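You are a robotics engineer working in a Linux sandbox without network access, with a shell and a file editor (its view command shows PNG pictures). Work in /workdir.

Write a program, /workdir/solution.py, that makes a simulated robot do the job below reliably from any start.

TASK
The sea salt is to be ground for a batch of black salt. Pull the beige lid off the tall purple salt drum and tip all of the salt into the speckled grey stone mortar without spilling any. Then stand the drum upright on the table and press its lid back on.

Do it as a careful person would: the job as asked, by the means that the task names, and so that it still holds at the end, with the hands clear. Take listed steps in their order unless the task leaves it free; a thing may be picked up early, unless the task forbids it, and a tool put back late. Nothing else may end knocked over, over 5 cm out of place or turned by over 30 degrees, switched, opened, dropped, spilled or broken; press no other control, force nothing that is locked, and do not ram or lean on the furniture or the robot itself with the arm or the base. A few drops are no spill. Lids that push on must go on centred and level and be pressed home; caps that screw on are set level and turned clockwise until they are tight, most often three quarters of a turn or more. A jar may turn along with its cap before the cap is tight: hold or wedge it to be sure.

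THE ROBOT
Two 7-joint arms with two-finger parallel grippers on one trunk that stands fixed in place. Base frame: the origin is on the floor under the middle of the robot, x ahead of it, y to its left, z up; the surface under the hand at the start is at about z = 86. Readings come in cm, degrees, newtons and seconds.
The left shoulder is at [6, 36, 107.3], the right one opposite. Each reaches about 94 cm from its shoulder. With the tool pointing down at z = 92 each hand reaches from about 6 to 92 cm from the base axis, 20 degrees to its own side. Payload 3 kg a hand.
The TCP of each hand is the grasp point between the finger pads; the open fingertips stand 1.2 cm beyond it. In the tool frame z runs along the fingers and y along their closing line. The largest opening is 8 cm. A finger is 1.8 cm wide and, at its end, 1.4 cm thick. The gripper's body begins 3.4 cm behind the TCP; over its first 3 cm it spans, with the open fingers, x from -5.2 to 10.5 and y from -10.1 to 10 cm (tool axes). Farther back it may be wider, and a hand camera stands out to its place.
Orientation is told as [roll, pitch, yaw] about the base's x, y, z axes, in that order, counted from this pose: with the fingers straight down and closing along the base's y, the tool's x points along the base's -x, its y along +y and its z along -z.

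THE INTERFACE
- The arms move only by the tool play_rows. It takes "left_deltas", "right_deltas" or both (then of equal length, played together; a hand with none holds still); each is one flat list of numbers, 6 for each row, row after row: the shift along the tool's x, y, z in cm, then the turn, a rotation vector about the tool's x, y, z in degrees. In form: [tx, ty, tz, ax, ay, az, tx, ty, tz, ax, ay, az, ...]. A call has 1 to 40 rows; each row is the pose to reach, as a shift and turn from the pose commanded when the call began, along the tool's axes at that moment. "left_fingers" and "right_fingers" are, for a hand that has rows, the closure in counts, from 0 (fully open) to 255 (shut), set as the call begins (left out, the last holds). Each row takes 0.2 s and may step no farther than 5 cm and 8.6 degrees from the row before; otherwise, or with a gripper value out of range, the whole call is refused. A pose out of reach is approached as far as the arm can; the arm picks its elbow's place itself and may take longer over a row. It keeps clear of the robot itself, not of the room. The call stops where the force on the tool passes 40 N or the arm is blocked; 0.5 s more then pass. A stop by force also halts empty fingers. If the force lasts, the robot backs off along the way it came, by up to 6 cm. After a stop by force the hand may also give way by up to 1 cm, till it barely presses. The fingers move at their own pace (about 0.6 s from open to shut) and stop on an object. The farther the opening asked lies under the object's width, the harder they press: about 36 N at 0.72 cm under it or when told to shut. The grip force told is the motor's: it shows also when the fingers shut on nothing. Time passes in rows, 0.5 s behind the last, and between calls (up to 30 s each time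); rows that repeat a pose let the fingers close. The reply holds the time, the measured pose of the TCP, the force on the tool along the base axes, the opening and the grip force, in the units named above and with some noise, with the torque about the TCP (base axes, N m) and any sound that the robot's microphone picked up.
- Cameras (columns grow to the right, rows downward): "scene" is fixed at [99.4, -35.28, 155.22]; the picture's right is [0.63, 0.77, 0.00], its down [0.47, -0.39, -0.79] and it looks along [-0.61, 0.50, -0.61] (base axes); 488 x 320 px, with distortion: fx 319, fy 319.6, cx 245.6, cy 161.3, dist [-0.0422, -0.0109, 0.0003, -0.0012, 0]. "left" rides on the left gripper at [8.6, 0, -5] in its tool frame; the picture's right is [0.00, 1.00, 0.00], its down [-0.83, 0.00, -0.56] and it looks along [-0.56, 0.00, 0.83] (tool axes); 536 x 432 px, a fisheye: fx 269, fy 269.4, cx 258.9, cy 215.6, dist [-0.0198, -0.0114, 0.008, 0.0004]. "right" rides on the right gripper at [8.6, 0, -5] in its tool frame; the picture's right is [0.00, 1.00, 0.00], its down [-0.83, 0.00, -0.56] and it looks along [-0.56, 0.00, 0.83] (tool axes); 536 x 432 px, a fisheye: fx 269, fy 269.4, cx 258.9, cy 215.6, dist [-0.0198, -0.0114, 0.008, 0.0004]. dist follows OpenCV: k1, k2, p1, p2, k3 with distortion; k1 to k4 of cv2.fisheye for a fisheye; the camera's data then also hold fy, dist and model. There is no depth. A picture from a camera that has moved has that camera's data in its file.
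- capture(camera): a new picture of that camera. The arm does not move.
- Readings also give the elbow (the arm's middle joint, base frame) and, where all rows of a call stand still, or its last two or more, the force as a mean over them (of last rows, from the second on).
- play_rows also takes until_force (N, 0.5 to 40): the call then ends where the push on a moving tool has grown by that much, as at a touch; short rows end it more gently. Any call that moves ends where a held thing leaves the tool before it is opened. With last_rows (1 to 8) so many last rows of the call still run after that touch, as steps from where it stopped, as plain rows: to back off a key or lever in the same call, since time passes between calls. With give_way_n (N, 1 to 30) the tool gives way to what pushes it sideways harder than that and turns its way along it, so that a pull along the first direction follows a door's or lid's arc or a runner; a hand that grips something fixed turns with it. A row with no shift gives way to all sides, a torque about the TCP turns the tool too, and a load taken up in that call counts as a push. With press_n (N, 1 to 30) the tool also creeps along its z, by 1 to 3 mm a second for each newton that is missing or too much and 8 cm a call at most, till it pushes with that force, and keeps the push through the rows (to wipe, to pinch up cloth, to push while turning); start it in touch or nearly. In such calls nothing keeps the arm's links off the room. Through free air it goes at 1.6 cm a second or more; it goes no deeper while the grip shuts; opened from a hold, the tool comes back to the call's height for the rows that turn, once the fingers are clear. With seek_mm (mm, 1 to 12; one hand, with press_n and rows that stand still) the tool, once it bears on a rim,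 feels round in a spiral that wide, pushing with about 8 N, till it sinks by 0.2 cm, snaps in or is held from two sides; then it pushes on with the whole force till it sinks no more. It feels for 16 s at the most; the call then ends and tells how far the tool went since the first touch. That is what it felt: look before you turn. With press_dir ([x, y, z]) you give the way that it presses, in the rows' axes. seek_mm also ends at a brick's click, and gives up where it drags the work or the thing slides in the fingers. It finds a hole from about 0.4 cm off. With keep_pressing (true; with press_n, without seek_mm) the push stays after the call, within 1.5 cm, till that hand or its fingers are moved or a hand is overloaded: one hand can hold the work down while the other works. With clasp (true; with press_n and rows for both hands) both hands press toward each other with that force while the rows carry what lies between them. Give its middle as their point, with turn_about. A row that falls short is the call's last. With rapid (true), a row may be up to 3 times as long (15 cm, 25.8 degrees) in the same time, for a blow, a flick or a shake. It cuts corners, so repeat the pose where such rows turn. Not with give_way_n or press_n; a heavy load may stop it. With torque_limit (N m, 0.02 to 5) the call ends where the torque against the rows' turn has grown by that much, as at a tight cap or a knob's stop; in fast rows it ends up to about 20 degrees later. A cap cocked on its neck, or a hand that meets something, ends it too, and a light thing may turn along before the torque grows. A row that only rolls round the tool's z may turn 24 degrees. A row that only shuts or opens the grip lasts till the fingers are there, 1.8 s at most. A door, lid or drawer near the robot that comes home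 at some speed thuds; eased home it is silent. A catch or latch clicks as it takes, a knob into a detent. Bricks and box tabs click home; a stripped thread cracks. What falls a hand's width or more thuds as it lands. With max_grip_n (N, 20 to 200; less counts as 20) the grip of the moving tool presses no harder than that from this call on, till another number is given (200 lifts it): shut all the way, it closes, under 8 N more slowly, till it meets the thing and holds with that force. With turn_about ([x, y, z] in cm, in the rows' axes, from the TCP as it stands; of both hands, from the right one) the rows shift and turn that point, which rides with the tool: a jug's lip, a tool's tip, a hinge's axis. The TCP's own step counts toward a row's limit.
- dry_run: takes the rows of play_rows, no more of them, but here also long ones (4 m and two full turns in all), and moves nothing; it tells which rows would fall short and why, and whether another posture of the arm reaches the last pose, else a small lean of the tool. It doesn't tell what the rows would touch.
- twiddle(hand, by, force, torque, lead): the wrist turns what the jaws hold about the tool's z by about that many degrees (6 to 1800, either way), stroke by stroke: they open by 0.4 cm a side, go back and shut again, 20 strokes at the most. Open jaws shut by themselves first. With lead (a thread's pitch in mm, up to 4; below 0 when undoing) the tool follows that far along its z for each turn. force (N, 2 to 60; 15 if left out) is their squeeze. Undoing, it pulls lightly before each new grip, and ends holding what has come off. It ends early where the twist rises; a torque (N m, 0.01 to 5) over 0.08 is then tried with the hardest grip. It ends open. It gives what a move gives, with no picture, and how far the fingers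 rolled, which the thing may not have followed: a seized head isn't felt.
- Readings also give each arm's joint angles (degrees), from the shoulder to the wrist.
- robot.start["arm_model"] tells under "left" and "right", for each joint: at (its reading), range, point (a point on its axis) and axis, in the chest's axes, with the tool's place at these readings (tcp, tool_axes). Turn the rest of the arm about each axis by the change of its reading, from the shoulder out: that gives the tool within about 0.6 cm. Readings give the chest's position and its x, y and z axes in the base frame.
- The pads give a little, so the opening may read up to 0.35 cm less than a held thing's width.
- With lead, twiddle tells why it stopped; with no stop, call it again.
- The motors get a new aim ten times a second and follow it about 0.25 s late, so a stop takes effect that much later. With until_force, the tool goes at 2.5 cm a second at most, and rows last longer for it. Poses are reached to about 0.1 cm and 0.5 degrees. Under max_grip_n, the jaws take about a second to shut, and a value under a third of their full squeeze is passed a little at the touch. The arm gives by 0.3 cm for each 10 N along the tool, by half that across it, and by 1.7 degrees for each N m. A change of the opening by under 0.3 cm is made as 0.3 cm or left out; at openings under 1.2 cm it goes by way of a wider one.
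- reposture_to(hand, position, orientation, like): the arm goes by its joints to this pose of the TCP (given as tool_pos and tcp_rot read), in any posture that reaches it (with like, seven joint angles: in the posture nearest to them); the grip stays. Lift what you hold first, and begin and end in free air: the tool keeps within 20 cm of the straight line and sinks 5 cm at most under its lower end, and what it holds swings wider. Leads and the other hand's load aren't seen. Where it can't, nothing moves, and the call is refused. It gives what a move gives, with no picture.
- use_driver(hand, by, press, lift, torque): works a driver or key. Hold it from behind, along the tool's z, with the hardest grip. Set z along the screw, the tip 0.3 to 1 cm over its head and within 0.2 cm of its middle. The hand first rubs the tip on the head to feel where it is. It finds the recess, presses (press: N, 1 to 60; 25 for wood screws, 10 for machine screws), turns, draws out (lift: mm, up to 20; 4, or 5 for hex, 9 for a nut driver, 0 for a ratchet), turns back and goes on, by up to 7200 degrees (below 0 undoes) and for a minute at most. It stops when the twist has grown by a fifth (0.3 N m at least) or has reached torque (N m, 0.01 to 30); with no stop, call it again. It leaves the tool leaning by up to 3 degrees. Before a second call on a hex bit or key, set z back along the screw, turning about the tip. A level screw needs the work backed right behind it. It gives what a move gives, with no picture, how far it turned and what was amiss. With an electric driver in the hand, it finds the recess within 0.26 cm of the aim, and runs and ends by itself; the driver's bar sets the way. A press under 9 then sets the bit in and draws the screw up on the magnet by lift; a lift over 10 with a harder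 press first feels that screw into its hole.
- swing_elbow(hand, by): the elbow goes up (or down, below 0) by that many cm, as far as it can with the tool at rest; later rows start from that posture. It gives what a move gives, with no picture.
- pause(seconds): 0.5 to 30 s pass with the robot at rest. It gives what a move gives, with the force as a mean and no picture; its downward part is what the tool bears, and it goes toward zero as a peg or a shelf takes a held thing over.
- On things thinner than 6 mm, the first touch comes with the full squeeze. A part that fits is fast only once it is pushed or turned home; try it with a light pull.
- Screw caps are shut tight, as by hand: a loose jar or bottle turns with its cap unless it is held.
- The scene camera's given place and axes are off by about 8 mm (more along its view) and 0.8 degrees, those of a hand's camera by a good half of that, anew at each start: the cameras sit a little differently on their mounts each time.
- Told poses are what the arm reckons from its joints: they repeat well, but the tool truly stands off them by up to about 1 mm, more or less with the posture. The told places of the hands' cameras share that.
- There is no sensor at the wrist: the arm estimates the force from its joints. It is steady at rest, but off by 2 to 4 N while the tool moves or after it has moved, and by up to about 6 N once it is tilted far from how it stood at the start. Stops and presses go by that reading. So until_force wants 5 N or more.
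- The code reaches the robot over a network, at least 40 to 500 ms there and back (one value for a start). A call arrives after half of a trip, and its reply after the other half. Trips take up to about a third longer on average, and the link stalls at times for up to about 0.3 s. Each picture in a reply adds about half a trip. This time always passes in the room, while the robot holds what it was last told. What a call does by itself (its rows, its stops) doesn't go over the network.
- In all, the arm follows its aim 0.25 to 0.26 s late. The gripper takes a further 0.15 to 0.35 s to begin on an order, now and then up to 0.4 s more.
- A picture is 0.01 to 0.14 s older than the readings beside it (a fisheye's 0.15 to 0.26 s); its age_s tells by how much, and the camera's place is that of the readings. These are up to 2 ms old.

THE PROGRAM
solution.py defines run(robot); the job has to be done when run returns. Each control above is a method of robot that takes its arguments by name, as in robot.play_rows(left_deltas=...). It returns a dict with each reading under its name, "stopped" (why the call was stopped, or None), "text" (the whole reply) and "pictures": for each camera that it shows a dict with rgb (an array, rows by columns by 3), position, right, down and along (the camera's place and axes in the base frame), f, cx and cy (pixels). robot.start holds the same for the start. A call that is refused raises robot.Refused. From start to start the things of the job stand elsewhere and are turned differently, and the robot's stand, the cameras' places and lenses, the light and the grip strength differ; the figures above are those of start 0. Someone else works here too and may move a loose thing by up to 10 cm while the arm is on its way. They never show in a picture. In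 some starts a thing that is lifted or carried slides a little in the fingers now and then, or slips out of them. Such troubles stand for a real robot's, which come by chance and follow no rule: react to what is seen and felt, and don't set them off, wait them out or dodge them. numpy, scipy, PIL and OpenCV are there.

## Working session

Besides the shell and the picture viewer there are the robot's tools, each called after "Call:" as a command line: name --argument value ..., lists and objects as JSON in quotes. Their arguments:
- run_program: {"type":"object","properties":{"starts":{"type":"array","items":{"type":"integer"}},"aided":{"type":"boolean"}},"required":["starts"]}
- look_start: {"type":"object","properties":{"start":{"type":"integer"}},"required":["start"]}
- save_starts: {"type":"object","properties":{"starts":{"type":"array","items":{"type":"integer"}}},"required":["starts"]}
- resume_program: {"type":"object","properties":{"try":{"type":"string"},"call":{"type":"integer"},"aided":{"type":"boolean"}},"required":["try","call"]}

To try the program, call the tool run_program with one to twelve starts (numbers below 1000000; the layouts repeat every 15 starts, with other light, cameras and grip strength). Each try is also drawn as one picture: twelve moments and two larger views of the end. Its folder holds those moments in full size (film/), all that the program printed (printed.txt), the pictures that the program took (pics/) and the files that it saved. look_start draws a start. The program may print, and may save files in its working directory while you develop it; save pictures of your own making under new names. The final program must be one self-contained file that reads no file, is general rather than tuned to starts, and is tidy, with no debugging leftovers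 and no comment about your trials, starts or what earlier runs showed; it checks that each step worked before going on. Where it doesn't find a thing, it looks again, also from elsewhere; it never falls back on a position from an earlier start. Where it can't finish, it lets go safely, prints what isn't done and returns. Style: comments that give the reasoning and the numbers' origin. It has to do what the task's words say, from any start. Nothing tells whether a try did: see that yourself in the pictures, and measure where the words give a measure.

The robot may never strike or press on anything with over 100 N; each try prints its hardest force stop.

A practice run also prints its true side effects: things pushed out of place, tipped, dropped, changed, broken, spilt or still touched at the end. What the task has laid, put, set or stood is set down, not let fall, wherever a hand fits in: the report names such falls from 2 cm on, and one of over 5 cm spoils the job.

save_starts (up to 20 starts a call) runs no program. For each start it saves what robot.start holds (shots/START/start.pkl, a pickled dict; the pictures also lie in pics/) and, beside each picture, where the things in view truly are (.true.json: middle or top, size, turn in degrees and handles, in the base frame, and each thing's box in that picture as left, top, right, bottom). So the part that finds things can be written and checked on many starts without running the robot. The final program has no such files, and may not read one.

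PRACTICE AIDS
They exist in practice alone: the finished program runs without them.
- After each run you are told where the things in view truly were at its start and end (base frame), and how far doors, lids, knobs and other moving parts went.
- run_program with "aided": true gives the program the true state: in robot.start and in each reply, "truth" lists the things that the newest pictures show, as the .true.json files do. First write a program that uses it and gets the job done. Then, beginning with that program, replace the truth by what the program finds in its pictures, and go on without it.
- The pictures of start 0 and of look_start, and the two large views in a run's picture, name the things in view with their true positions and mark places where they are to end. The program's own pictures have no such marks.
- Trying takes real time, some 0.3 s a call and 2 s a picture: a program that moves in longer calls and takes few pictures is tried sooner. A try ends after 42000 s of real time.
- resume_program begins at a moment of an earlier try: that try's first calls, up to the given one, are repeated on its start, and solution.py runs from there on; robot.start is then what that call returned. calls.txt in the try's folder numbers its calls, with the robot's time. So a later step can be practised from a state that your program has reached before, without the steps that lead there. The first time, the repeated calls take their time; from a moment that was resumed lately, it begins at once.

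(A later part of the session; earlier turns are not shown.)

```bash
cd /workdir && cat src/p5_robot* src/p6_job*
```

```text
# ---------------------------------------------------------------------------- the robot

HANDS = ("left", "right")


def other(hand):
    return "right" if hand == "left" else "left"


class Body:
    """The robot's controls in terms of poses in the base frame, and its newest readings."""

    def __init__(self, robot):
        self.robot, self.now, self.heard = robot, robot.start, ""
        # Rows count from the commanded pose, which no reading tells, so it is kept here.
        self.commanded = {hand: self.pose(hand) for hand in ("left", "right")}

    def pose(self, hand):
        turn = Rotation.from_euler("xyz", self.now[f"{hand}_tcp_rot"], degrees=True)
        return Pose(np.array(self.now[f"{hand}_tool_pos"]), turn.as_matrix() @ TOOL_AT_REST)

    def joints(self, hand):
        return np.array(self.now[f"{hand}_joint angles"])

    def force(self, hand):
        return np.array(self.now[f"{hand}_contact_force"])

    def holds(self, hand):
        """Drum and lid read 6.2 to 7.0 across; the fingers open to 8."""
        return 5.8 < self.now[f"{hand}_finger_gap"] < 7.4

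    def call(self, control, **arguments):
        try:
            self.now = getattr(self.robot, control)(**arguments)
        except self.robot.Refused as refusal:
            raise Trouble(f"{control} was refused: {refusal}") from refusal
        self.heard += "".join(line for line in self.now["text"].splitlines() if line.startswith("heard"))

    def play(self, hand, poses, fingers=None, **options):
        """Goes through the poses.  With until_force a stop is an answer (True), else a fault."""
        for first in range(0, len(poses), 40):
            base, rows = self.commanded[hand], poses[first:first + 40]
            options[f"{hand}_deltas"] = [float(value) for pose in rows for value in
                                         (*(base.R.T @ (pose.p - base.p)), *to_turn(base.R.T @ pose.R))]
            if fingers is not None:
                options[f"{hand}_fingers"] = fingers
            self.call("play_rows", **options)
            why = self.now["stopped"] or ("out of reach" if "out of reach" in self.now["text"] else None)
            self.commanded[hand] = self.pose(hand) if why else rows[-1]
            if why and "until_force" in options and "as was asked" in why:
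                return True
            if why:
                raise Trouble(f"the {hand} hand's move ended early: {why}")
        return False

    def move(self, hand, *corners, step=3.0, turn=6.0, **options):
        return self.play(hand, way(self.commanded[hand], *corners, step=step, turn=turn), **options)

    def set_fingers(self, hand, closure, **options):
        # Six rows: up to 0.75 s till the gripper begins; a further 0.5 s follow each call.
        self.play(hand, [self.commanded[hand]] * 6, closure, **options)

    def swing(self, hand, legs):
        """Goes by the joints through some postures."""
        for q in legs:
            pose = tool_pose(hand, q)
            with warnings.catch_warnings():
                warnings.simplefilter("ignore")     # a level hand is at the pole of these angles
                angles = Rotation.from_matrix(pose.R @ TOOL_AT_REST).as_euler("xyz", degrees=True)
            self.call("reposture_to", hand=hand, position=pose.p.tolist(), orientation=angles.tolist(), like=q.tolist())
            self.commanded[hand] = self.pose(hand) if self.now["stopped"] else pose
            if self.now["stopped"]:
                raise Trouble(f"the {hand} arm's swing ended early: {self.now['stopped']}")

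    def pause(self, seconds):
        self.call("pause", seconds=seconds)

    def picture(self, camera):
        self.pause(0.5)       # a picture is up to 0.26 s older than the place told with it
        return self.robot.capture(camera=camera)["pictures"][camera]


# ---------------------------------------------------------------------------- the job

# Places, headings and dips from which the hands' cameras see the table from four sides.
# Each hand rests at its first, out of the other's way and with the table in view.
LOOKOUTS = {"left": (((64, 24, 124), -65, 55), ((83, 27, 119), -60, 42)),
            "right": (((48, -26, 126), 55, 30), ((62, -10, 126), 90, 55))}
# Each new round of the job looks from somewhat else.
LOOKOUT_SHIFTS = ((0, 0, 0), (4, 6, 2), (-4, -5, -2), (3, -6, 3), (-3, 5, 0))

CLEAR = 0.35       # outlines that are there have a clearness over 0.5 or so, others under 0.2
IN_PLACE = 1.2     # three times the error of a place seen from the lookouts
TOUCH = 10.0       # well over the 2 to 6 N by which the force is told wrongly


def apart(a, b):
    return np.linalg.norm(a[:2] - b[:2])


class Job:
    """The steps of the job, and what is known of the things so far."""

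    def __init__(self, robot):
        self.body = Body(robot)
        self.mounts = {hand: np.zeros(6) for hand in HANDS}
        self.table_views, self.first_views = [], [self.view(hand, robot.start["pictures"][hand]) for hand in HANDS]
        self.clutter = np.zeros((len(MAP_X), len(MAP_Y), 1)) + MAP_Z - TABLE_Z - TALLEST
        self.table = self.drum = self.mortar = self.station = None
        self.rests = {}                         # the postures at the first lookouts
        self.holder = self.grip = None          # the hand that has the drum, and how it sits there
        self.landing = self.tipping = None      # while it is in the air: where it is to stand, and its pour
        self.lid_grip = None
        self.ways_back = {hand: [] for hand in HANDS}       # by which each hand gets clear, or back to the drum
        self.poured, self.emptied, self.shut = False, False, True

    # ------------------------------------------------------------------------ seeing

    def view(self, hand, picture):
        balls = np.vstack([arm_as_obstacle(arm, self.body.joints(arm)) for arm in HANDS])
        return View(hand, picture, balls, self.mounts[hand])

    def look(self, hand):
        return self.view(hand, self.body.picture(hand))

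    def drum_edges(self, view, pose):
        return wall_edges(view, pose, lid_on=self.lid_grip is None)

    def survey(self, shift):
        """Finds the drum and the mortar, and maps what else stands on the table."""
        self.drum = self.mortar = self.station = None
        views, self.first_views = self.first_views, []
        for hand, number in (("right", 0), ("left", 1), ("left", 0), ("right", 1)):
            place, heading, dip = LOOKOUTS[hand][number]
            self.swing_to(hand, Pose(np.add(place, shift), aim(heading, dip)))
            views.append(self.look(hand))
            if number == 0:
                self.rests[hand] = self.body.joints(hand)
        self.swing("right", self.rests["right"])
        self.table_views += views
        calibrate(self.table_views, self.mounts)
        drum = locate(views, drum_likeness, self.drum_edges)
        if drum.likeness < 0.3 or drum.clearness < 0.45:
            raise Trouble("no salt drum is seen standing on the table")
        mortar = locate(views, mortar_likeness, mortar_edges)
        if mortar.likeness < 0.5 or mortar.clearness < 0.55:
            raise Trouble("no mortar is seen on the table")
        self.drum, self.mortar = drum.xy, mortar.xy
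        drum_rings = np.vstack([arc(upright(self.drum), LID_RADIUS, height) for height in (0.0, LID_TOP)])
        self.clutter, self.table = map_table(views, [drum_rings, mortar_rings(upright(self.mortar))])

    def find_drum(self, views):
        """Corrects the drum's place by new pictures."""
        drum, clear = fit(upright(self.drum), lambda pose: [edge for view in views for edge in self.drum_edges(view, pose)],
                          shifts((1, 0, 0), (0, 1, 0)))
        if clear < CLEAR or apart(drum.p, self.drum) > IN_PLACE:
            raise Trouble("the drum doesn't stand where it stood")
        self.drum = drum.p[:2]

    def find_mortar(self, views):
        """The mortar's place by new pictures, or None; anyone may have moved it by 10 cm."""
        mortar = locate(views, mortar_likeness, mortar_edges, near=self.mortar)
        return mortar.xy if mortar.likeness > 0.4 and mortar.clearness > CLEAR else None

    def check_grip(self):
        """Measures how the drum sits in the hand, since it may have slid; gives that picture."""
        view = self.look(self.holder)
        grip, clear = measure_grip(view, self.body.pose(self.holder), self.grip, lid_on=self.lid_grip is None)
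        if not self.body.holds(self.holder):
            raise Trouble("the drum has slipped out of the hand")
        if clear > 0.3:
            self.grip = grip
        return view

    def check_lid(self):
        """The same for the lid."""
        view = self.look("right")
        grip, clear = measure_lid(view, self.body.pose("right"), self.lid_grip)
        if not self.body.holds("right"):
            raise Trouble("the lid has slipped out of the hand")
        if clear > 0.5:
            self.lid_grip = grip
        return view

    # ------------------------------------------------------------------------ getting about

    def room(self, hand=None):
        """What is in the way, but for the drum; for one hand, the other arm is too."""
        if self.mortar is None:       # till they are found, drum and mortar may be anywhere
            room = Room(np.minimum(self.clutter, MAP_Z - TABLE_Z - LID_TOP))
        else:
            room = Room(self.clutter, [(self.mortar, MORTAR_RADIUS, MORTAR_HEIGHT)])
        if hand is None:
            return room
        return room.with_arm(other(hand), self.body.joints(other(hand)), with_lid=hand == "left" and self.lid_grip is not None)

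    def legs_to(self, hand, goal):
        """A clear way to a posture, straight or by the hand's rest; None if there is none."""
        room, start = self.room(hand), self.body.joints(hand)
        room = room if self.drum is None else room.with_drum(self.drum)
        legs = plan_swing(hand, start, goal, room)
        if legs is None and hand in self.rests:
            halves = plan_swing(hand, start, self.rests[hand], room), plan_swing(hand, self.rests[hand], goal, room)
            legs = None if None in halves else halves[0] + halves[1]
        return legs

    def swing(self, hand, *goals):
        """Goes to the first of some postures to which there is a clear way."""
        for goal in goals:
            legs = self.legs_to(hand, goal)
            if legs is not None:
                return self.body.swing(hand, legs)
        raise Trouble(f"there is no clear way for the {hand} arm")

    def swing_to(self, hand, pose):
        """The same for a pose: roomy postures near the resting or the present one come first."""
        q = postures(hand, pose)
        near = self.rests.get(hand, self.body.joints(hand))
        cost = np.linalg.norm(q - near, axis=1) + 10 * np.maximum(AMPLE_JOINT_ROOM - joint_room(q), 0)
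        self.swing(hand, *q[np.argsort(cost)[:30:3]])

    def is_clear(self, hand, corners, load=None):
        poses = way(self.body.commanded[hand], *corners)
        return rate(hand, self.body.joints(hand)[None], poses, self.room(hand), load)[0][0] > 0

    def let_go(self, hand):
        """Opens the hand and takes it up and away."""
        if self.ways_back[hand]:
            self.body.set_fingers(hand, OPEN)
            self.holder = None if self.holder == hand else self.holder
            self.body.move(hand, *self.ways_back[hand])
            self.ways_back[hand] = []

    # ------------------------------------------------------------------------ the drum

    def grasp(self, hand, grip, heading, hover):
        """Takes hold of the standing drum, with a new look at each stage of the way."""
        def corners():
            return grasp_corners(holding(grip, on_table(self.drum), about_z(heading)))

        self.swing(hand, hover)
        views = [self.look(arm) for arm in HANDS]
        self.find_drum(views)
        mortar = self.find_mortar(views)        # the arm may hide it; then the way down is felt
        if mortar is not None and apart(mortar, self.mortar) > IN_PLACE:
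            raise Trouble("the mortar doesn't stand where it stood")
        self.ways_back[hand] = [corners()[0]]
        if self.body.move(hand, *corners()[:2], until_force=TOUCH):
            raise Trouble(f"the {hand} hand met something on its way to the drum")
        self.find_drum([self.look(hand)])
        self.ways_back[hand] = corners()[1::-1]
        self.body.move(hand, *corners()[1:], step=1.0)
        self.body.set_fingers(hand, SHUT)
        if not self.body.holds(hand):
            raise Trouble("the fingers missed the drum")
        self.holder, self.grip = hand, grip

    def lift_drum(self, heading, height):
        self.landing = (self.drum, heading, height)
        self.body.move(self.holder, raised(self.body.commanded[self.holder], self.grip, height), step=1.0)

    def stand_drum(self):
        """Rights the drum, takes it over its place and lowers it till the table bears it."""
        if self.landing is None:
            return
        hand, (xy, heading, height) = self.holder, self.landing
        if self.tipping is not None:
            tilt = np.degrees(np.arccos(np.clip(held(self.body.commanded[hand], self.tipping[0]).R[2, 2], -1, 1)))
            self.body.move(hand, *pour_way(self.tipping, tilt, 0.0), step=2.0)
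            self.tipping = None
        self.body.move(hand, holding(self.grip, on_table(xy, height), about_z(heading)), step=2.0)
        self.check_grip()
        goal = holding(self.grip, on_table(xy), about_z(heading))
        self.body.move(hand, shifted(goal, 1.8 * UP), step=2.0)
        for _ in range(3):        # the force told jumps now and then, so a touch too high is tried again
            touched = self.body.move(hand, shifted(goal, -1.0 * UP), step=0.3, until_force=6.0)
            foot = held(self.body.pose(hand), self.grip).p
            if foot[2] < TABLE_Z + 0.6:
                break
        if not touched or foot[2] >= TABLE_Z + 0.6:
            raise Trouble("the drum doesn't come to stand on the table")
        self.drum, self.landing = foot[:2], None
        self.ways_back[hand] = grasp_corners(self.body.commanded[hand])[1::-1]

    def take_drum(self):
        """Ends with the drum in the left hand, standing where it can be opened, poured and shut."""
        stations = plan_stations(self.drum, self.mortar, self.room(), self.table)
        if not stations:
            raise Trouble("there is no place on the table from which the arms can pour")
        self.station = stations[0]
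        if not np.allclose(self.station.xy, self.drum):
            fetch = plan_fetch(self.drum, stations, {hand: self.room(hand) for hand in HANDS},
                               lambda hand, q: self.legs_to(hand, q) is not None)
            if fetch is None:
                raise Trouble("neither hand has room to take the drum")
            self.station = fetch.station
            self.grasp(fetch.hand, fetch.grip, fetch.heading, fetch.hover)
            self.lift_drum(fetch.heading, fetch.lift)
            self.body.move(fetch.hand, holding(self.grip, on_table(self.station.xy, fetch.lift), about_z(fetch.last_heading)), step=2.0)
            self.landing = (self.station.xy, fetch.last_heading, fetch.lift)
            self.stand_drum()
            self.let_go(fetch.hand)
            if fetch.hand == "right":
                self.swing("right", self.rests["right"])
        self.grasp("left", self.station.grip, self.station.heading, self.station.left)

    def regrasp(self):
        """Lets the standing drum settle and takes it as planned, however it had slid in the hand."""
        self.body.set_fingers("left", OPEN)
        corners = grasp_corners(holding(self.station.grip, on_table(self.drum), about_z(self.station.heading)))
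        self.body.move("left", corners[2], step=0.5)
        self.body.set_fingers("left", SHUT)
        self.grip, self.ways_back["left"] = self.station.grip, corners[1::-1]

    # ------------------------------------------------------------------------ the lid

    def lid_corners(self):
        return lid_corners(lid_pose(self.drum, self.station.heading))

    def pull_lid(self):
        corners = self.lid_corners()
        self.swing("right", self.station.right)
        self.ways_back["right"] = [corners.away, corners.high]
        self.body.move("right", corners.high, corners.away, corners.off)
        self.ways_back["right"] = [corners.off, corners.away, corners.high]
        self.body.move("right", corners.seated, step=1.0)
        self.body.set_fingers("right", SHUT)
        if not self.body.holds("right"):
            raise Trouble("the fingers missed the lid")
        self.lid_grip = in_hand(corners.seated, Pose(on_table(self.drum, LID_MIDDLE), np.eye(3)))
        self.shut, self.lid_way = False, []
        self.body.move("right", corners.off, step=0.3)

    def peek(self):
        """Looks past the lid into the drum; gives the drum's pose in that picture and its share of salt."""
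        self.body.move("right", *self.lid_way[::-1], self.lid_corners().peek)
        self.lid_way = []
        view = self.check_lid()
        drum, clear = fit(upright(self.drum), lambda pose: mouth_edges(view, pose), shifts(*np.diag([1.5, 1.5, 0.5])))
        if clear < CLEAR:
            raise Trouble("the drum's open mouth isn't seen")
        return drum, salt_share(view, drum)

    def press_lid(self, drum):
        """Sets the lid on the mouth and presses till it snaps home, or with 28 N; tells whether it did."""
        R = self.lid_corners().seated.R

        def seat(height):       # drum and lid were seen by one camera, so its errors cancel
            return Pose(drum.p + (LID_MIDDLE + height) * UP - R @ self.lid_grip.p, R)

        self.body.move("right", seat(LID_PULL), seat(1.5), step=1.5)
        self.check_lid()
        self.body.heard, unloaded = "", self.body.force("right")[2]
        for height in np.arange(0.6, -2.0, -0.15):        # each step adds 6 N at most
            self.body.move("right", seat(height), step=0.3)
            if "snap" in self.body.heard or self.body.force("right")[2] - unloaded > 28.0:
                break
        self.body.move("right", seat(0.0), step=0.3)
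        return "snap" in self.body.heard

    def shut_drum(self):
        if self.lid_grip is None:
            return
        for tries_left in (2, 1, 0):
            self.shut = self.press_lid(self.peek()[0])
            if self.shut or not tries_left:
                break
            self.body.move("right", self.lid_corners().off, step=0.3)
        self.lid_grip = None

    # ------------------------------------------------------------------------ the salt

    def aim_pour(self, tilt):
        """Looks at the mortar and the grip once more, and aims the rest of the pour by them."""
        view = self.check_grip()
        tool = self.body.pose("left")
        view.depth[outline_mask(view, tool.p + drum_outline(self.grip) @ tool.R.T, 8)] = 0
        mortar = self.find_mortar([view])
        if mortar is None:
            raise Trouble("the mortar isn't under the drum")
        self.mortar = mortar
        tipping = (self.grip, mortar, *self.tipping[2:])
        if not self.is_clear("left", pour_way(tipping, tilt, POUR_END), drum_outline(self.grip)):
            raise Trouble("the mortar now stands where this pour can't reach it")
        self.tipping = tipping

    def pour(self):
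        corners = self.lid_corners()
        number, plan = plan_wait(self.body.joints("left"), self.body.joints("right"), corners,
                                 self.grip, self.mortar, self.room(), enough=0.6)
        if plan.merit <= 0:
            raise Trouble("there is no clear way to pour")
        self.lid_way = waiting_ways(corners)[number]
        self.body.move("right", *self.lid_way)
        self.lift_drum(self.station.heading, CARRY_LIFTS[1])
        self.tipping = (self.grip, self.mortar, plan.heading, plan.skew)
        self.body.move("left", *pour_way(self.tipping, 0.0, POUR_LOOK), step=2.0)
        self.aim_pour(POUR_LOOK)
        self.body.move("left", *pour_way(self.tipping, POUR_LOOK, POUR_SLOW, spacing=2.0), step=1.5)
        self.aim_pour(POUR_SLOW)
        # At 5 degrees a second the salt creeps to the lip and doesn't shoot or bounce out.
        self.body.move("left", *pour_way(self.tipping, POUR_SLOW, POUR_END, spacing=1.0), step=1.0)
        self.body.pause(1.5)
        self.poured = True

    def empty_drum(self):
        """Pours, and stands the drum again, till its bottom is seen to be bare."""
        for pours_left in (3, 2, 1, 0):
            self.emptied = self.peek()[1] < 0.01 and self.poured
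            if self.emptied or not pours_left:
                return
            self.pour()
            self.stand_drum()
            self.regrasp()

    # ------------------------------------------------------------------------ the end of a round

    def put_in_order(self):
        for step in (self.stand_drum, self.shut_drum, lambda: self.let_go("right"), lambda: self.let_go("left")):
            try:
                step()
            except Trouble as trouble:
                print(f"Trouble: {trouble}.")

    def left_to_do(self):
        return ["tip all the salt into the mortar"] * (not self.emptied) + ["press the lid home"] * (not self.shut)


def run(robot):
    job = Job(robot)
    for shift in LOOKOUT_SHIFTS[:2]:
        try:
            job.survey(shift)
            job.take_drum()
            job.pull_lid()
            job.empty_drum()
        except Trouble as trouble:
            print(f"Trouble: {trouble}.")
        job.put_in_order()
        if not job.left_to_do():
            print("The salt is in the mortar, and the drum stands shut.")
            return
    print("Not done:", "; ".join(job.left_to_do()) + ".")
```

```bash
cd /workdir && cat src/p4a_view* src/p4b_fit* src/p4c_find* src/p4d_hand*
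```

```text
# ---------------------------------------------------------------------------- pictures

FAR = 200.0


def blurred(image, sigma):
    return cv2.GaussianBlur(image, (0, 0), sigma)


def ramp(value, low, high):
    return np.clip((value - low) / (high - low), 0, 1)


class View:
    """A picture of a hand's camera: its colours by kind, and where points show in it."""

    def __init__(self, hand, picture, balls, mount):
        self.hand, self.mount = hand, mount      # mount is shared by all views of that camera
        self.told = Pose(np.array(picture["position"]),
                         np.column_stack([picture[axis] for axis in ("right", "down", "along")]))
        self.focal, self.middle = np.array([picture["f"], picture["fy"]]), np.array([picture["cx"], picture["cy"]])
        self.lens = np.r_[picture["dist"][::-1], 1.0]
        self.rgb = blurred(picture["rgb"].astype(np.float32), 0.7)
        red, green, blue = np.moveaxis(self.rgb, -1, 0)
        self.grey = self.rgb.mean(-1)
        # Green less blue is 45 to 120 on oak and lid, in the shade half of the brightness;
        # on stone it is a quarter of the brightness at most.  Only purple has less green
        # than red and blue together: by 0.07 to 0.25 of the sum, whatever the light's cast.
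        self.wood = ramp((green - blue) / np.minimum(14 + 0.2 * self.grey, 42), 0.6, 1.4)
        self.purple = ramp((red + blue - 2 * green) / (3 * self.grey + 40), 0.02, 0.12)
        self.depth = self.depth_to(balls)

    @property
    def pose(self):
        return Pose(self.told.p + self.told.R @ self.mount[:3], self.told.R @ from_turn(self.mount[3:]))

    def project(self, points):
        pose = self.pose
        seen = (points - pose.p) @ pose.R
        aside = np.linalg.norm(seen[..., :2], axis=-1, keepdims=True) + 1e-9
        angle = np.minimum(np.arctan2(aside, seen[..., 2:]), 1.4)     # the lens ends long before
        return self.middle + self.focal * seen[..., :2] / aside * angle * np.polyval(self.lens, angle ** 2)

    def at(self, image, points):
        return sample(image, self.project(points))

    def sees(self, points):
        return np.linalg.norm(points - self.told.p, axis=-1) < self.at(self.depth, points)

    def depth_to(self, balls):
        """How far each pixel sees before the robot is in the way; 0 at the lens's black edge."""
        rows, columns = self.grey.shape
        flat = (np.stack(np.meshgrid(np.arange(1.5, columns, 4), np.arange(1.5, rows, 4)), -1) - self.middle) / self.focal
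        spread, angles = np.linalg.norm(flat, axis=-1, keepdims=True), np.linspace(0, 1.4, 100)
        angle = np.interp(spread, angles * np.polyval(self.lens, angles ** 2), angles)
        rays = np.concatenate([flat / spread * np.sin(angle), np.cos(angle)], -1) @ self.pose.R.T
        depth = np.where(angle[..., 0] < np.radians(60), FAR, 0.0)        # the edge is at 63 degrees
        for centre, radius in zip(balls[:, :3] - self.pose.p, balls[:, 3]):
            touch = centre @ centre - radius ** 2
            if np.linalg.norm(centre) > radius + 2:       # not the camera itself
                along = rays @ centre
                entry = along - np.sqrt(np.abs(along ** 2 - touch))
                depth = np.where(along > np.sqrt(touch), np.minimum(depth, entry), depth)
        depth = cv2.resize(depth.astype(np.float32), (columns, rows), interpolation=cv2.INTER_NEAREST)
        return np.pad(depth[3:-3, 3:-3], 3)


def sample(image, pixels):
    """The image's values at pixels (column, row); 0 outside of it."""
    flat = pixels.reshape(-1, 2).astype(np.float32)
    block = np.resize(flat, (len(flat) // 1024 + 1, 1024, 2))       # remap wants a picture's shape
    values = cv2.remap(image, block, None, cv2.INTER_LINEAR).reshape(-1, *image.shape[2:])
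    return values[:len(flat)].reshape(pixels.shape[:-1] + image.shape[2:])


def table_grid(xs, ys):
    return on_table(np.stack(np.meshgrid(xs, ys, indexing="ij"), -1))


def calibrate(views, mounts):
    """Corrects the cameras' mounts till all views show the wood's grain at the same place.

    The told places are off by about 0.5 cm and 0.5 degrees, too much to put a lid on by.
    """
    expected = np.tile([0.35, 0.35, 0.7, 0.35, 0.35, 0.35], 2)
    bare = [cv2.erode(((view.wood > 0.5) & (view.depth == FAR)).astype(np.float32), np.ones((5, 5))) for view in views]
    for cell in (0.9,) * 4 + (0.5,) * 4 + (0.25,) * 4:        # first the staves, then the grain
        grid = table_grid(np.arange(36, 100, cell), np.arange(-35, 50, cell))
        grains, weights, slopes = [], [], np.zeros((len(views),) + grid.shape[:2] + (12,), np.float32)
        for view, mask, slope in zip(views, bare, slopes):
            pixels, camera = view.project(grid), view.pose
            weight = (sample(mask, pixels) > 0.9).astype(np.float32)

            def mean(values, sigma):
                return blurred(values * weight, sigma) / (blurred(weight, sigma) + 1e-6)

            shade = sample(np.log(blurred(view.grey, 2.5 * cell) + 10), pixels)
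            grain = mean(shade, 1.0) - mean(shade, 4.0)
            grain /= np.sqrt(mean(grain ** 2, 8.0)) + 0.004
            # How the grain at each point changes as the camera shifts or turns.
            ray, along_table = grid - camera.p, np.stack(np.gradient(grain, cell), -1)
            change = np.dstack([along_table, -(along_table * ray[..., :2]).sum(-1) / ray[..., 2]])
            first = 0 if view.hand == "left" else 6
            slope[..., first:first + 6] = -np.dstack([change @ camera.R, np.radians(np.cross(ray, change) @ camera.R)])
            grains.append(grain)
            weights.append(cv2.erode(weight, np.ones((3, 3))))
        grains, weights = np.array(grains), np.array(weights)
        share = weights / (weights.sum(0) + 1e-6)
        errors = grains - (share * grains).sum(0)
        slopes -= (share[..., None] * slopes).sum(0)
        weights /= 1 + (errors / 0.5) ** 2          # shadows and glare differ between the views
        slopes, now = slopes.reshape(-1, 12).astype(float), np.r_[mounts["left"], mounts["right"]]
        weighted = slopes.T * weights.ravel() / 20      # some 20 cells share each independent error
        step = np.linalg.solve(weighted @ slopes + np.diag(expected ** -2), -weighted @ errors.ravel() - now / expected ** 2)
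        mounts["left"] += step[:6]
        mounts["right"] += step[6:]
    return np.sqrt(np.average(errors ** 2, weights=(share > 0) & (share < 0.9)))


# ---------------------------------------------------------------------------- edges

# Points in order along an edge, with the image's values higher to the left of the way as
# the picture shows it.  In an image with colours, any change counts.
Edge = namedtuple("Edge", "view image points")


def edge_strength(edge, offsets):
    """How clear (0 to 1) the edge is at so many pixels to the left of each point; and that way."""
    pixels = edge.view.project(edge.points)
    along = np.gradient(pixels, axis=0)
    left = along[:, ::-1] * [1, -1] / (np.linalg.norm(along, axis=1, keepdims=True) + 1e-9)
    across = pixels[:, None] + left[:, None] * offsets[:, None]
    step = sample(edge.image, across + 1.2 * left[:, None]) - sample(edge.image, across - 1.2 * left[:, None])
    step = np.linalg.norm(step, axis=-1) if step.ndim == 3 else np.maximum(step, 0)
    return np.tanh(2 * step) * edge.view.sees(edge.points)[:, None], left


def clearness(edges):
    """The mean strength of what is in sight of these edges; 0 if that is under a quarter of them."""
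    seen = np.concatenate([edge.view.sees(edge.points) for edge in edges])
    strength = np.concatenate([edge_strength(edge, np.linspace(-1.5, 1.5, 5))[0].max(1) for edge in edges])
    return strength[seen].mean() if seen.mean() > 0.25 else 0.0


def fit(pose, edges_of, freedoms):
    """Moves a thing till its edges lie on those in the pictures; gives the pose and their strength.

    Each freedom is a shift and a turn, as far as the thing may be off.  All combinations
    are put to the vote of the edge points, in an ever narrower band round the edges.
    """
    freedoms, offsets = np.array(freedoms, float), np.arange(-48, 48.1, 0.5)
    ticks = np.linspace(-1, 1, 33 if len(freedoms) < 3 else 17 if len(freedoms) < 4 else 9)
    trials = np.stack(np.meshgrid(*[ticks] * len(freedoms)), -1).reshape(-1, len(freedoms))
    for band in (32.0, 16.0, 8.0, 4.0, 2.0, 1.0):
        votes, slopes = [], []
        for edge in edges_of(pose):
            strength, left = edge_strength(edge, offsets)
            nudges = freedoms[:, None, :3] + np.cross(np.radians(freedoms[:, None, 3:]), edge.points - pose.p)
            moved = edge.view.project(edge.points + 0.01 * nudges) - edge.view.project(edge.points)
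            votes.append(strength)
            slopes.append((100 * moved * left).sum(-1).T)
        votes, slopes = np.vstack(votes), np.vstack(slopes)
        # Freedoms that show little in the picture get longer steps, but none beyond its range.
        sizes, ways = np.linalg.eigh(slopes.T @ slopes / len(slopes) / band ** 2 + np.eye(len(freedoms)) * (32 / band) ** 0.5)
        steps = trials / np.sqrt(sizes) @ ways.T
        votes = ndimage.gaussian_filter1d(votes, max(2 * (ticks[1] - ticks[0]) * min(band, np.abs(slopes).max()) * 0.7, 1.0), axis=1)
        column = np.clip((steps @ slopes.T - offsets[0]) * 2, 0, len(offsets) - 1.001)
        below, rows = column.astype(int), np.arange(len(votes))
        total = (votes[rows, below] * (below + 1 - column) + votes[rows, below + 1] * (column - below)).sum(1)
        change = steps[np.argmax(total)] @ freedoms
        pose = Pose(pose.p + change[:3], from_turn(change[3:]) @ pose.R)
    return pose, clearness(edges_of(pose))


def shifts(*vectors):
    return [np.r_[vector, 0, 0, 0] for vector in vectors]


def facing(view, pose):
    """The angle round a round thing's axis at which the camera stands, and its distance from the axis."""
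    x, y, _ = pose.R.T @ (view.pose.p - pose.p)
    return np.degrees(np.arctan2(y, x)), np.hypot(x, y)


def arc(pose, radius, height, first=0.0, last=352.5, count=48):
    """Points round a thing's axis; seen from above, the inside is to the left as the angle grows."""
    return pose.p + (radius * level(np.linspace(first, last, count)) + height * UP) @ pose.R.T


def upright(xy):
    return Pose(on_table(xy), np.eye(3))


# ---------------------------------------------------------------------------- the things

def wall_edges(view, pose, lid_on, lowest=0.0):
    """The outline of the drum's wall: up one side, under the lid or round the mouth, and down."""
    image = (view.purple + 1 - view.wood) / 2        # the white label counts half
    angle, distance = facing(view, pose)
    half = np.degrees(np.arccos(min(DRUM_RADIUS / distance, 0.95)))
    rise = np.outer(np.linspace(lowest + 0.3, 11.5, 20), pose.R[:, 2])      # the lid hides what is higher
    foot = arc(pose, DRUM_RADIUS, 0.0, angle - half, angle + half, 16)
    lines = [foot[-1] + rise, foot[0] + rise[::-1]] + [foot] * (lowest == 0)
    front = (angle + 0.8 * half, angle - 0.8 * half, 14)
    if lid_on:
        lines.append(arc(pose, *LID_EDGE, *front))
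    if distance < 12:         # from near by the gold ring shows, and would pass for the lid's edge
        lines += [arc(pose, DRUM_RADIUS, GOLD_RING[0], *front), arc(pose, DRUM_RADIUS, GOLD_RING[1], *front)[::-1]]
    edges = [Edge(view, image, line) for line in lines]
    return edges if lid_on else edges + [Edge(view, view.purple, arc(pose, MOUTH_RADIUS, DRUM_HEIGHT)[::-1])]


def mortar_rings(pose):
    return np.vstack([arc(pose, radius, height) for height, radius in MORTAR_PROFILE])


def mortar_edges(view, pose):
    points = mortar_rings(pose)
    hull = cv2.convexHull(view.project(points).astype(np.float32), clockwise=True, returnPoints=False)[:, 0]
    return [Edge(view, 1 - view.wood, points[hull])] if len(hull) > 2 else [Edge(view, view.wood, points[:3])]


def share_of(views, images, points_of):
    """The mean of the images over the points in sight (the last axis but one), in all views."""
    total, count = 0.0, 3.0      # a few points alone prove nothing
    for view, image in zip(views, images):
        points = points_of(view)
        seen = view.sees(points)
        total, count = total + (view.at(image, points) * seen).sum(-1), count + seen.sum(-1)
    return total / count


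def drum_likeness(views, spots):
    """How purple the pictures are where the near wall of a drum at each spot would be."""
    def wall(view):
        toward = view.pose.p - spots
        angles = np.degrees(np.arctan2(toward[..., 1:2], toward[..., :1])) + np.repeat([-50.0, 0, 50], 5)
        return spots[..., None, :] + DRUM_RADIUS * level(angles) + np.outer(np.tile(np.linspace(1, 11.5, 5), 3), UP)
    return share_of(views, [view.purple for view in views], wall)


def mortar_likeness(views, spots):
    """How much the pictures show speckled stone at each spot, and none round it."""
    stones = []
    for view in views:
        # Speckles change the brightness by over 4 % nearly everywhere; iron, plastic and paper are smooth.
        shade = np.log(view.grey + 10)
        rough = cv2.medianBlur((255 * ramp(np.abs(shade - blurred(shade, 2.5)), 0, 0.1)).astype(np.uint8), 9)
        stones.append((ramp(rough / 2550, 0.01, 0.03) * (1 - view.wood) * (1 - view.purple)).astype(np.float32))
    body = np.vstack([radius * level(np.arange(0, 360, 45)) + height * UP for height, radius in ((8, 5.3), (7, 3), (3, 3))])
    round_it = 8.5 * level(np.arange(0, 360, 30)) + 7 * UP
    return (share_of(views, stones, lambda view: spots[..., None, :] + body)
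            - share_of(views, [1 - view.wood for view in views], lambda view: spots[..., None, :] + round_it))


Sighting = namedtuple("Sighting", "xy likeness clearness")


def locate(views, likeness, edges_of, near=None, within=14.0):
    """The best of the likeliest spots on the table, or near a place, once its outline is fitted."""
    spots = table_grid(MAP_X, MAP_Y) if near is None else table_grid(*(np.arange(-within, within + 0.5) + v for v in near))
    score = likeness(views, spots)
    peaks = np.argwhere(score == ndimage.maximum_filter(score, 7))
    found = []
    for peak in sorted(map(tuple, peaks), key=lambda peak: -score[peak])[:3]:
        pose, clear = fit(upright(spots[peak]), lambda pose: [edge for view in views for edge in edges_of(view, pose)],
                          shifts((2.0, 0, 0), (0, 2.0, 0)))
        found.append(Sighting(pose.p[:2], likeness(views, pose.p), clear))
    return max(found, key=lambda sighting: sighting.likeness * sighting.clearness ** 2)


def outline_mask(view, points, margin):
    mask = np.zeros(view.grey.shape, np.uint8)
    if view.sees(points).any():
        cv2.fillConvexPoly(mask, cv2.convexHull(view.project(points).round().astype(np.int32)), 1)
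    return cv2.dilate(mask, np.ones((2 * margin + 1,) * 2)) > 0


def inside(rectangle, points):
    """How far points lie within the nearest side of a rectangle, as OpenCV gives one."""
    middle, size, angle = rectangle
    return (np.divide(size, 2) - np.abs((points[..., :2] - middle) @ about_z(angle)[:2, :2])).min(-1)


TALLEST = 24        # how high a thing is taken to be whose top no view shows against the table


def map_table(views, known):
    """The distance to the nearest other thing for each cell of the map, and where the table is.

    A cell is free if any view sees wood through it.  known holds the outlines (as points)
    of the things that are kept track of by themselves; they prove nothing either way.
    """
    grid = table_grid(MAP_X, MAP_Y)
    cells = grid[:, :, None] + np.outer(np.arange(TALLEST), UP)
    free, blocked = [], []
    for view in views:
        hidden = np.any([outline_mask(view, points, 4) for points in known], axis=0)
        pixels, usable = view.project(cells), (view.depth == FAR) & ~hidden
        # Wood-coloured strips under 11 pixels (2 cm) wide are labels, or show through glass.
        wood = cv2.dilate(cv2.erode((view.wood > 0.5).astype(np.uint8), np.ones((11, 11))), np.ones((9, 9))) > 0
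        free.append(sample((wood & usable).astype(np.float32), pixels) > 0.9)
        blocked.append(sample((~wood & usable).astype(np.float32), pixels) > 0.5)
    # The table is the rectangle round the largest patch that most views show as wood.
    votes = np.sum(free, axis=0)[..., 0] - np.sum(blocked, axis=0)[..., 0]
    patches, _ = ndimage.label(ndimage.binary_opening(votes > 0, iterations=2))
    largest = grid[patches == 1 + np.argmax(np.bincount(patches.ravel())[1:])]
    table = cv2.minAreaRect(largest[:, :2].astype(np.float32))
    covers_table = np.zeros(cells.shape[:3], bool)
    for view, hit in zip(views, blocked):
        eye = view.pose.p
        behind = eye + (cells - eye) * (eye[2] - TABLE_Z) / (eye[2] - cells[..., 2:])
        covers_table |= hit & (inside(table, behind) > 2.0)
    # Things stand on the table: keep the columns that hide it from within 6 cm of it, up to
    # their first gap of over 4 cm.  Cells at a thing's side are easily lost, so widen by one.
    solid = (np.sum(blocked, axis=0) > 1) & ~np.any(free, axis=0)
    heights = np.zeros(grid.shape[:2])
    for k in range(TALLEST):
        heights[solid[..., k] & ((k <= 6) & covers_table[..., k] | (heights > max(k - 5, 0)))] = k + 1
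    parts, _ = ndimage.label(heights > 0)
    heights = ndimage.maximum_filter(heights * np.isin(parts, parts[solid[..., 0]]), 3)
    return ndimage.distance_transform_edt(MAP_Z - TABLE_Z >= heights[..., None]) - 0.5, table


def held(tool, grip):
    """Where a thing is that sits like this in the hand."""
    return Pose(tool.p + tool.R @ grip.p, tool.R @ grip.R)


def in_hand(tool, thing):
    return Pose(tool.R.T @ (thing.p - tool.p), tool.R.T @ thing.R)


def measure_grip(view, tool, grip, lid_on):
    """How the drum sits in the hand now, and how clear that is.

    Between flat pads it can slide along them and turn about the closing line, no more.
    """
    x, y, z = tool.R.T
    drum = held(tool, grip)
    turn = np.r_[np.cross(np.radians(10) * y, drum.p - tool.p), 10 * y]
    drum, clear = fit(drum, lambda pose: wall_edges(view, pose, lid_on, lowest=7.0), shifts(x, 0.3 * y, z) + [turn])
    grip = in_hand(tool, drum)
    return Pose(grip.p * [1, 0, 1], grip.R), clear       # what shows along y is the camera's error


def lid_edges(view, pose):
    """The lid's outline from above; it is the colour of the table, only a little paler."""
    return [Edge(view, 3 * np.log(view.rgb + 20), arc(pose, LID_RADIUS, 0.2))]


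def measure_lid(view, tool, grip):
    """The same for the lid, whose pose is that of its rim's middle."""
    freedoms = shifts(*np.diag([0.6, 0.6, 1.0]) @ about_z(heading_of(tool.R)).T) + [np.r_[0, 0, 0, 10 * tool.R[:, 1]]]
    lid, clear = fit(held(tool, grip), lambda pose: lid_edges(view, pose), freedoms)
    return in_hand(tool, lid), clear


def mouth_edges(view, pose):
    return [Edge(view, view.purple, arc(pose, MOUTH_RADIUS, DRUM_HEIGHT)[::-1])]


def salt_share(view, drum):
    """The share of the drum's bottom, as far as its mouth shows it, that has grains on it.

    Grains stand out from their surroundings by 15 % or so, the bare bottom's noise by 2 %.
    """
    bottom = table_grid(*[np.arange(-2.6, 2.6, 0.05)] * 2) - on_table((0, 0))
    bottom = drum.p + 0.2 * UP + bottom[np.linalg.norm(bottom, axis=-1) < 2.6]
    sight = view.pose.p - bottom
    at_mouth = bottom + sight * (DRUM_HEIGHT - 0.2) / sight[:, 2:] - drum.p
    bottom = bottom[np.linalg.norm(at_mouth[:, :2], axis=-1) < MOUTH_RADIUS - 0.3]
    around = blurred(view.grey, 2.0)
    return np.mean(view.at(np.abs(blurred(view.grey, 0.5) - around) / np.maximum(around, 30), bottom) > 0.1)
```

```bash
cd /workdir && cat src/dev_log.py lib.py fake.py f2.py c15.py build.sh; ls runs; ls shots | tr '\n' ' '
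```

```text
# ---- development only
import pickle as _pk, sys as _sys, time as _tm, traceback as _tb
np.set_printoptions(precision=2, suppress=True, linewidth=220)
_f = open('detail.txt', 'w'); _log = []; _th = {}; _B = []
def _say(*a): print(*a, file=_f, flush=True)
def _short(v):
    if isinstance(v, Pose): return f'P{v.p}r{to_turn(v.R)}'
    if isinstance(v, (tuple, list)): return '(' + ' '.join(_short(x) for x in v) + ')'
    if isinstance(v, (float, np.floating)): return f'{v:.3f}'
    return str(v)
def _stack():
    f = _sys._getframe(2); n = []
    while f:
        if f.f_code.co_filename == _stack.__code__.co_filename and f.f_code.co_name not in ('look', 'w', '<listcomp>', 'run', '<lambda>', '_picture'): n.append(f.f_code.co_name)
        f = f.f_back
    return '/'.join(n[::-1])
def _wrap(name, only=None):
    fn = globals()[name]
    def w(*a, **k):
        t = _tm.process_time(); r = fn(*a, **k); s = _stack()
        if not (only and any(x in s for x in only)): _say(f"{_B[0].now['t']:6.1f} {s} {name} {_tm.process_time()-t:.1f}s", _short(r))
        return r
    globals()[name] = w
for _n in 'locate calibrate measure_grip measure_lid salt_share plan_stations plan_fetch'.split(): _wrap(_n)
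_wrap('fit', ('locate', 'measure_')); _wrap('plan_wait', ('plan_station',))
def _picture(self, camera):
    self.pause(0.5); r = self.robot.capture(camera=camera); tag = _stack(); t = {x['name']: x for x in r.get('truth', [])}
    _log.append((tag, {**self.now, 'pictures': r['pictures']}, t)); s = ''
    for n in ('salt drum', 'salt drum lid', 'mortar'):
        if n in t:
            s += f" {n.split()[-1]} {t[n]['centre']} {t[n].get('tilt')}"
            for h in HANDS:
                if self.holds(h) and n != 'mortar' and np.linalg.norm(t[n]['centre'] - self.pose(h).p) < (2.5 if 'lid' in n else 7) and ('lid' in n or h == camera):
                    s += f" in {h} {self.pose(h).R.T @ (t[n]['centre'] - self.pose(h).p)}"
    _say(f"{self.now['t']:6.1f} #{len(_log)-1} {tag} [{camera}]{s} gaps {self.now['left_finger_gap']} {self.now['right_finger_gap']}")
    return r['pictures'][camera]
Body.picture = _picture
_call = Body.call
def w(self, control, **a):
    if not _B: _B.append(self)
    n = len(self.heard); _call(self, control, **a)
    if self.now['stopped'] or len(self.heard) > n: _say(f"{self.now['t']:6.1f} {_stack()} {control}", str(self.now['stopped'])[:90], self.heard[n:], self.force('left'), self.force('right'))
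Body.call = w
_run = run
def run(robot):
    _log.append(('start', dict(robot.start), {x['name']: x for x in robot.start.get('truth', [])}))
    try: _run(robot)
    except Exception: print(_tb.format_exc()[-900:])
    finally: _pk.dump(_log, open('log.pkl', 'wb'))
import glob as _g,os as _o
for _f in sorted(_g.glob('/workdir/src/p[1-5]*.py')): exec(compile(open(_f).read(),_f,'exec'))
from ds import *
import time,pickle,sys
np.set_printoptions(precision=2,suppress=True,linewidth=200)
def balls_of(r): return np.vstack([arm_as_obstacle(h,np.array(r[h+'_joint angles'])) for h in('left','right')])
def mk(c,p,r,mounts): return View(c,p,balls_of(r),mounts[c])
def mounts_of(run): return pickle.load(open('/workdir/mounts.pkl','rb'))[run]
def tagged(L,tag,cam,mounts): return [(mk(cam,r['pictures'][cam],r,mounts),r,t) for g,r,t in L if g==tag and cam in r['pictures']]
def rpose(r,h): return Pose(np.array(r[h+'_tool_pos']),Rotation.from_euler('xyz',r[h+'_tcp_rot'],degrees=True).as_matrix()@TOOL_AT_REST)
def sheet(ims,cols,out='/workdir/v.png'):
    ims=[np.clip(i,0,255).astype(np.uint8) for i in ims];ims=[np.dstack([i]*3) if i.ndim==2 else i[...,::-1] for i in ims]
    while len(ims)%cols:ims.append(ims[0]*0)
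    cv2.imwrite(out,np.vstack([np.hstack(ims[i:i+cols]) for i in range(0,len(ims),cols)]))
def state(run):
    L=log(run);m={'left':np.zeros(6),'right':np.zeros(6)}
    views=[mk(c,p,r,m) for g,r,t in L[:5] for c,p in r['pictures'].items() if c!='scene'];calibrate(views,m)
    D=locate(views,drum_likeness,lambda v,p:wall_edges(v,p,True)).xy;M=locate(views,mortar_likeness,mortar_edges).xy
    cl,table=map_table(views,[np.vstack([arc(upright(D),LID_RADIUS,h) for h in(0,LID_TOP)]),mortar_rings(upright(M))])
    return L,m,views,D,M,Room(cl,[(M,MORTAR_RADIUS,9)]),table
def J(r,h): return np.array(r[h+'_joint angles'])
def why(hand,q,poses,room,load=None):
    path,ease=follow(hand,q,poses);steps=np.abs(np.diff(np.concatenate([np.asarray(q)[:,None],path],1),axis=1)).max((1,2))
    return np.c_[steps,100*ease,joint_room(path).min(1),room.gap(arm_balls(hand,path),BALL_RADII).min(1)],path
"""Kinematic stand-in: runs the real Job with the seeing replaced by truth plus noise."""
from lib import *
exec(compile(open('/workdir/src/p6_job.py').read(),'p6_job.py','exec'))
import io,contextlib
class Fake:
    class Refused(Exception): pass
    def __init__(s,w,rng):
        s.cl,s.table,s.D,s.M=w;s.rng=rng;s.q={};s.gap={'left':8.,'right':8.};s.cmd={};s.rel=None;s.holder=None;s.lid=False;s.worst=(9,'');s.room=(99,'');s.step=(0,'');s.n=0
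        for h,y in(('left',rng.uniform(15,37)),('right',-rng.uniform(10,30))):
            p=Pose(np.array([rng.uniform(44,62),y,rng.uniform(122,133)]),TOOL_AT_REST);q=postures(h,p);s.q[h]=q[np.argmin(np.abs(q[:,2])+np.abs(q[:,4]))];s.cmd[h]=p
        s.drum=upright(s.D);s.start=s.reply();s.start['pictures']={'left':None,'right':None};s.moves=[]
    def reply(s,stopped=None,text=''):
        r={'stopped':stopped,'text':text,'t':0}
        for h in HANDS:
            p=tool_pose(h,s.q[h])
            with warnings.catch_warnings():
                warnings.simplefilter('ignore');r[h+'_tcp_rot']=Rotation.from_matrix(p.R@TOOL_AT_REST).as_euler('xyz',degrees=True)
            r[h+'_tool_pos']=p.p;r[h+'_joint angles']=s.q[h];r[h+'_contact_force']=np.zeros(3);r[h+'_finger_gap']=s.gap[h]
        return r
    def check(s,h,path,swing=False):
        f=sys._getframe(2);n=[]
        while f: n.append(f.f_code.co_name);f=f.f_back
        tag=h+':'+'/'.join(x for x in n[::-1] if x not in('<module>','run','one','move','play','call','take_drum','empty_drum'))
        room=Room(s.cl,[(s.M,MORTAR_RADIUS,9)]);B=arm_balls(h,path)
        g=room.gap(B,BALL_RADII).min()
        if swing or not any(x in tag for x in('lid','peek','let_go','regrasp','lift_drum','stand_drum','pour','shut')): g=min(g,room.with_arm(other(h),s.q[other(h)],s.lid and h=='left').gap(B,BALL_RADII).min())
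        else: g=min(g,1.5+room.with_arm(other(h),s.q[other(h)]).gap(B,BALL_RADII).min())
        if swing and s.holder!=h: g=min(g,room.with_drum(s.drum.p[:2]).gap(B,BALL_RADII).min())
        if s.holder==h:
            T=tool_pose(h,path);g=min(g,room.gap(T.p[:,None]+drum_outline(s.rel)@inverse(T.R),0.,table=False).min())
        s.worst=min(s.worst,(round(g,1),tag));s.room=min(s.room,(round(joint_room(path).min()),tag))
        if not swing: s.step=max(s.step,(round(np.abs(np.diff(np.vstack([s.q[h],path]),axis=0)).max()),tag))
    def pause(s,seconds): return s.reply()
    def reposture_to(s,hand,position,orientation,like):
        p=Pose(np.array(position),Rotation.from_euler('xyz',orientation,degrees=True).as_matrix()@TOOL_AT_REST)
        q=follow(hand,(np.array(like)+s.rng.normal(0,1.5,7))[None],[p,p])[0][0,-1];s.check(hand,np.linspace(s.q[hand],q,12),True);s.q[hand]=q;s.cmd[hand]=p;s.n+=1;return s.reply()
    def play_rows(s,until_force=None,**k):
        h='left' if 'left_deltas' in k else 'right';rows=np.reshape(k[h+'_deltas'],(-1,6));b=s.cmd[h];text='';stopped=None
        d=np.diff(np.vstack([np.zeros(6),rows])[:,:3],axis=0);assert np.linalg.norm(d,axis=1).max()<=5 and len(rows)<=40
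        poses=[Pose(b.p+b.R@r[:3],b.R@from_turn(r[3:])) for r in rows]
        assert max(np.linalg.norm(to_turn(x.R.T@y.R)) for x,y in zip([b]+poses,poses))<=8.6
        f=k.get(h+'_fingers')
        if f==0:
            s.gap[h]=8.
            if s.holder==h: s.holder=None;s.drum=upright(s.drum.p)
            if h=='right': s.lid=False
        elif f:
            s.gap[h]=6.4
            if s.holder is None: s.holder=h;T=tool_pose(h,s.q[h]);s.rel=in_hand(T,Pose(s.drum.p,about_z(heading_of(T.R))))
            else: s.lid=True
        if until_force and s.holder==h:
            for i,p in enumerate(poses):
                if held(p,s.rel).p[2]<86: poses=poses[:i]+[raised(p,s.rel,0)];stopped='as was asked';break
        path=follow(h,s.q[h][None],poses)[0][0];s.check(h,path);s.q[h]=path[-1];s.cmd[h]=poses[-1]
        if s.holder==h: s.drum=held(poses[-1],s.rel)
        if h=='right' and s.lid and poses[-1].p[2]<lid_pose(s.D,0).p[2]-.1: text='heard: snap'
        return s.reply(stopped,text)
class FJob(Job):
    def view(j,h,p): return None
    def look(j,h): return None
    def noise(j,k=.15): return j.body.robot.rng.normal(0,k,2)
    def find_drum(j,views):
        d=j.body.robot.drum.p[:2]+j.noise(.12)
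        if apart(d,j.drum)>IN_PLACE: raise Trouble('drum moved')
        j.drum=d
    def find_mortar(j,views): return j.body.robot.M+j.noise()
    def check_grip(j):
        j.grip=j.body.robot.rel;j.grip=Pose(j.grip.p*[1,0,1],j.grip.R)
        class V: depth=np.zeros(1)
        return V
    def check_lid(j): return None
G=globals()
def one(w,seed,verbose=False):
    r=Fake(w,np.random.default_rng(seed))
    G.update(calibrate=lambda *a:0,map_table=lambda *a:(r.cl,r.table),outline_mask=lambda *a:0,salt_share=lambda *a:0.,
      fit=lambda p,*a:(upright(r.drum.p),1.),locate=lambda v,l,e,**k:Sighting((r.drum.p[:2] if l is drum_likeness else r.M)+r.rng.normal(0,.15,2),1,1),Job=FJob)
    o=io.StringIO();t=time.time()
    with contextlib.redirect_stdout(o): run(r)
    return r,o.getvalue().replace('The salt is in the mortar, and the drum stands shut.','OK').replace('\n',' '),time.time()-t
if __name__=='__main__':
    maps=pickle.load(open(sys.argv[3] if len(sys.argv)>3 else 'maps.pkl','rb'));part,disp=int(sys.argv[1]),int(sys.argv[2])
    for i,(n,(cl,table,D,M,*_)) in enumerate(maps.items()):
        if i%2!=part: continue
        rng=np.random.default_rng(n+1000*disp)
        while disp:
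            d=rng.uniform(4,10)*level(rng.uniform(0,360))[:2];D2,M2=(D+d,M) if rng.random()<.6 else (D,M+d)
            if apart(D2,M2)>12 and Room(cl).gap(on_table(D2,3)[None],3.3,table=False)>1 and Room(cl).gap(on_table(M2,3)[None],6.7,table=False)>1 and inside(table,D2)>6 and inside(table,M2)>8: D,M=D2,M2;break
        r,o,t=one((cl,table,D,M),n);print(n,D.round(),M.round(),f'{t:.0f}s',o,r.n,'|',*r.worst,'|',*r.room,'|',*r.step,flush=True)
from fake import *
import fake
maps=pickle.load(open(sys.argv[2] if len(sys.argv)>2 else 'maps.pkl','rb'));n=int(sys.argv[1])
G=fake.G
def wrap(name,show):
    fn=G[name]
    def w(*a,**k):
        r=fn(*a,**k);print(name,show(r,*a),file=sys.stderr);return r
    G[name]=w
wrap('plan_stations',lambda r,*a:[(s.xy,s.heading,s.left.round(),s.right.round()) for s in r])
wrap('plan_wait',lambda r,*a:(a[0].round(),a[1].round(),r[0],np.array(r[1])))
wrap('plan_fetch',lambda r,*a:r and (r.merit,r.hand,r.heading,r.station.xy))
ic=Job.is_clear
def w(j,h,c,load=None):
    print('is_clear',j.body.joints(h).round(),why(h,j.body.joints(h)[None],way(j.body.commanded[h],*c),j.room(h))[0],file=sys.stderr);return ic(j,h,c,load)
Job.is_clear=w
lg=Job.let_go
def w2(j,h):
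    a=j.body.joints(h).round();lg(j,h);print('let_go',h,a,j.body.joints(h).round(),file=sys.stderr)
Job.let_go=w2
r,o,t=one(maps[n][:4],n);print(o,r.worst,r.room,r.step)
from lib import *
out={};ims=[]
for run in sorted(glob.glob('runs/011*')+glob.glob('runs/012*'),key=num):
    L,m,views,D,M,room,table=state(run);out[num(run)]=(room.clutter.astype(np.float32),table,D,M)
    H=(room.clutter<0).sum(-1);g=table_grid(MAP_X,MAP_Y)
    im=cv2.applyColorMap((H*10.5).astype(np.uint8),cv2.COLORMAP_JET)[...,::-1].copy();im[H==0]=255;im[inside(table,g)<0]=128
    im=cv2.resize(im,None,fx=2.5,fy=2.5,interpolation=cv2.INTER_NEAREST)
    for c,r in((D,3.3),(M,6.5)):cv2.circle(im,(int((c[1]+60.5)*2.5),int((c[0]-24.5)*2.5)),int(r*2.5),(0,0,0))
    cv2.putText(im,str(num(run)),(4,40),0,.6,(0,0,0));ims.append(im)
sheet(ims,4);pickle.dump(out,open('maps2.pkl','wb'))
#!/bin/sh
cd /workdir/src && cat p1_head.py p2_arm.py p3_plan.py p4a_view.py p4b_fit.py p4c_find.py p4d_hand.py p5_robot.py p6_job.py "$@" > ../solution.py && python3 -m py_compile ../solution.py && wc -l ../solution.py
002_start0
003_start0
004_start9
005_start9
006_start0
006_start4
007_start1
007_start10
007_start11
007_start12
007_start13
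007_start14
007_start2
007_start3
007_start5
007_start6
007_start7
007_start8
008_start15
008_start16
008_start17
008_start18
008_start19
008_start20
008_start21
008_start22
008_start23
008_start24
008_start27
008_start29
009_start22
010_start30
010_start31
011_start30
011_start31
012_start32
012_start33
012_start34
012_start35
012_start36
012_start37
012_start38
012_start39
012_start40
012_start41
012_start42
012_start43
0 1 10 11 12 13 14 2 3 4 5 6 7 8 9 
```

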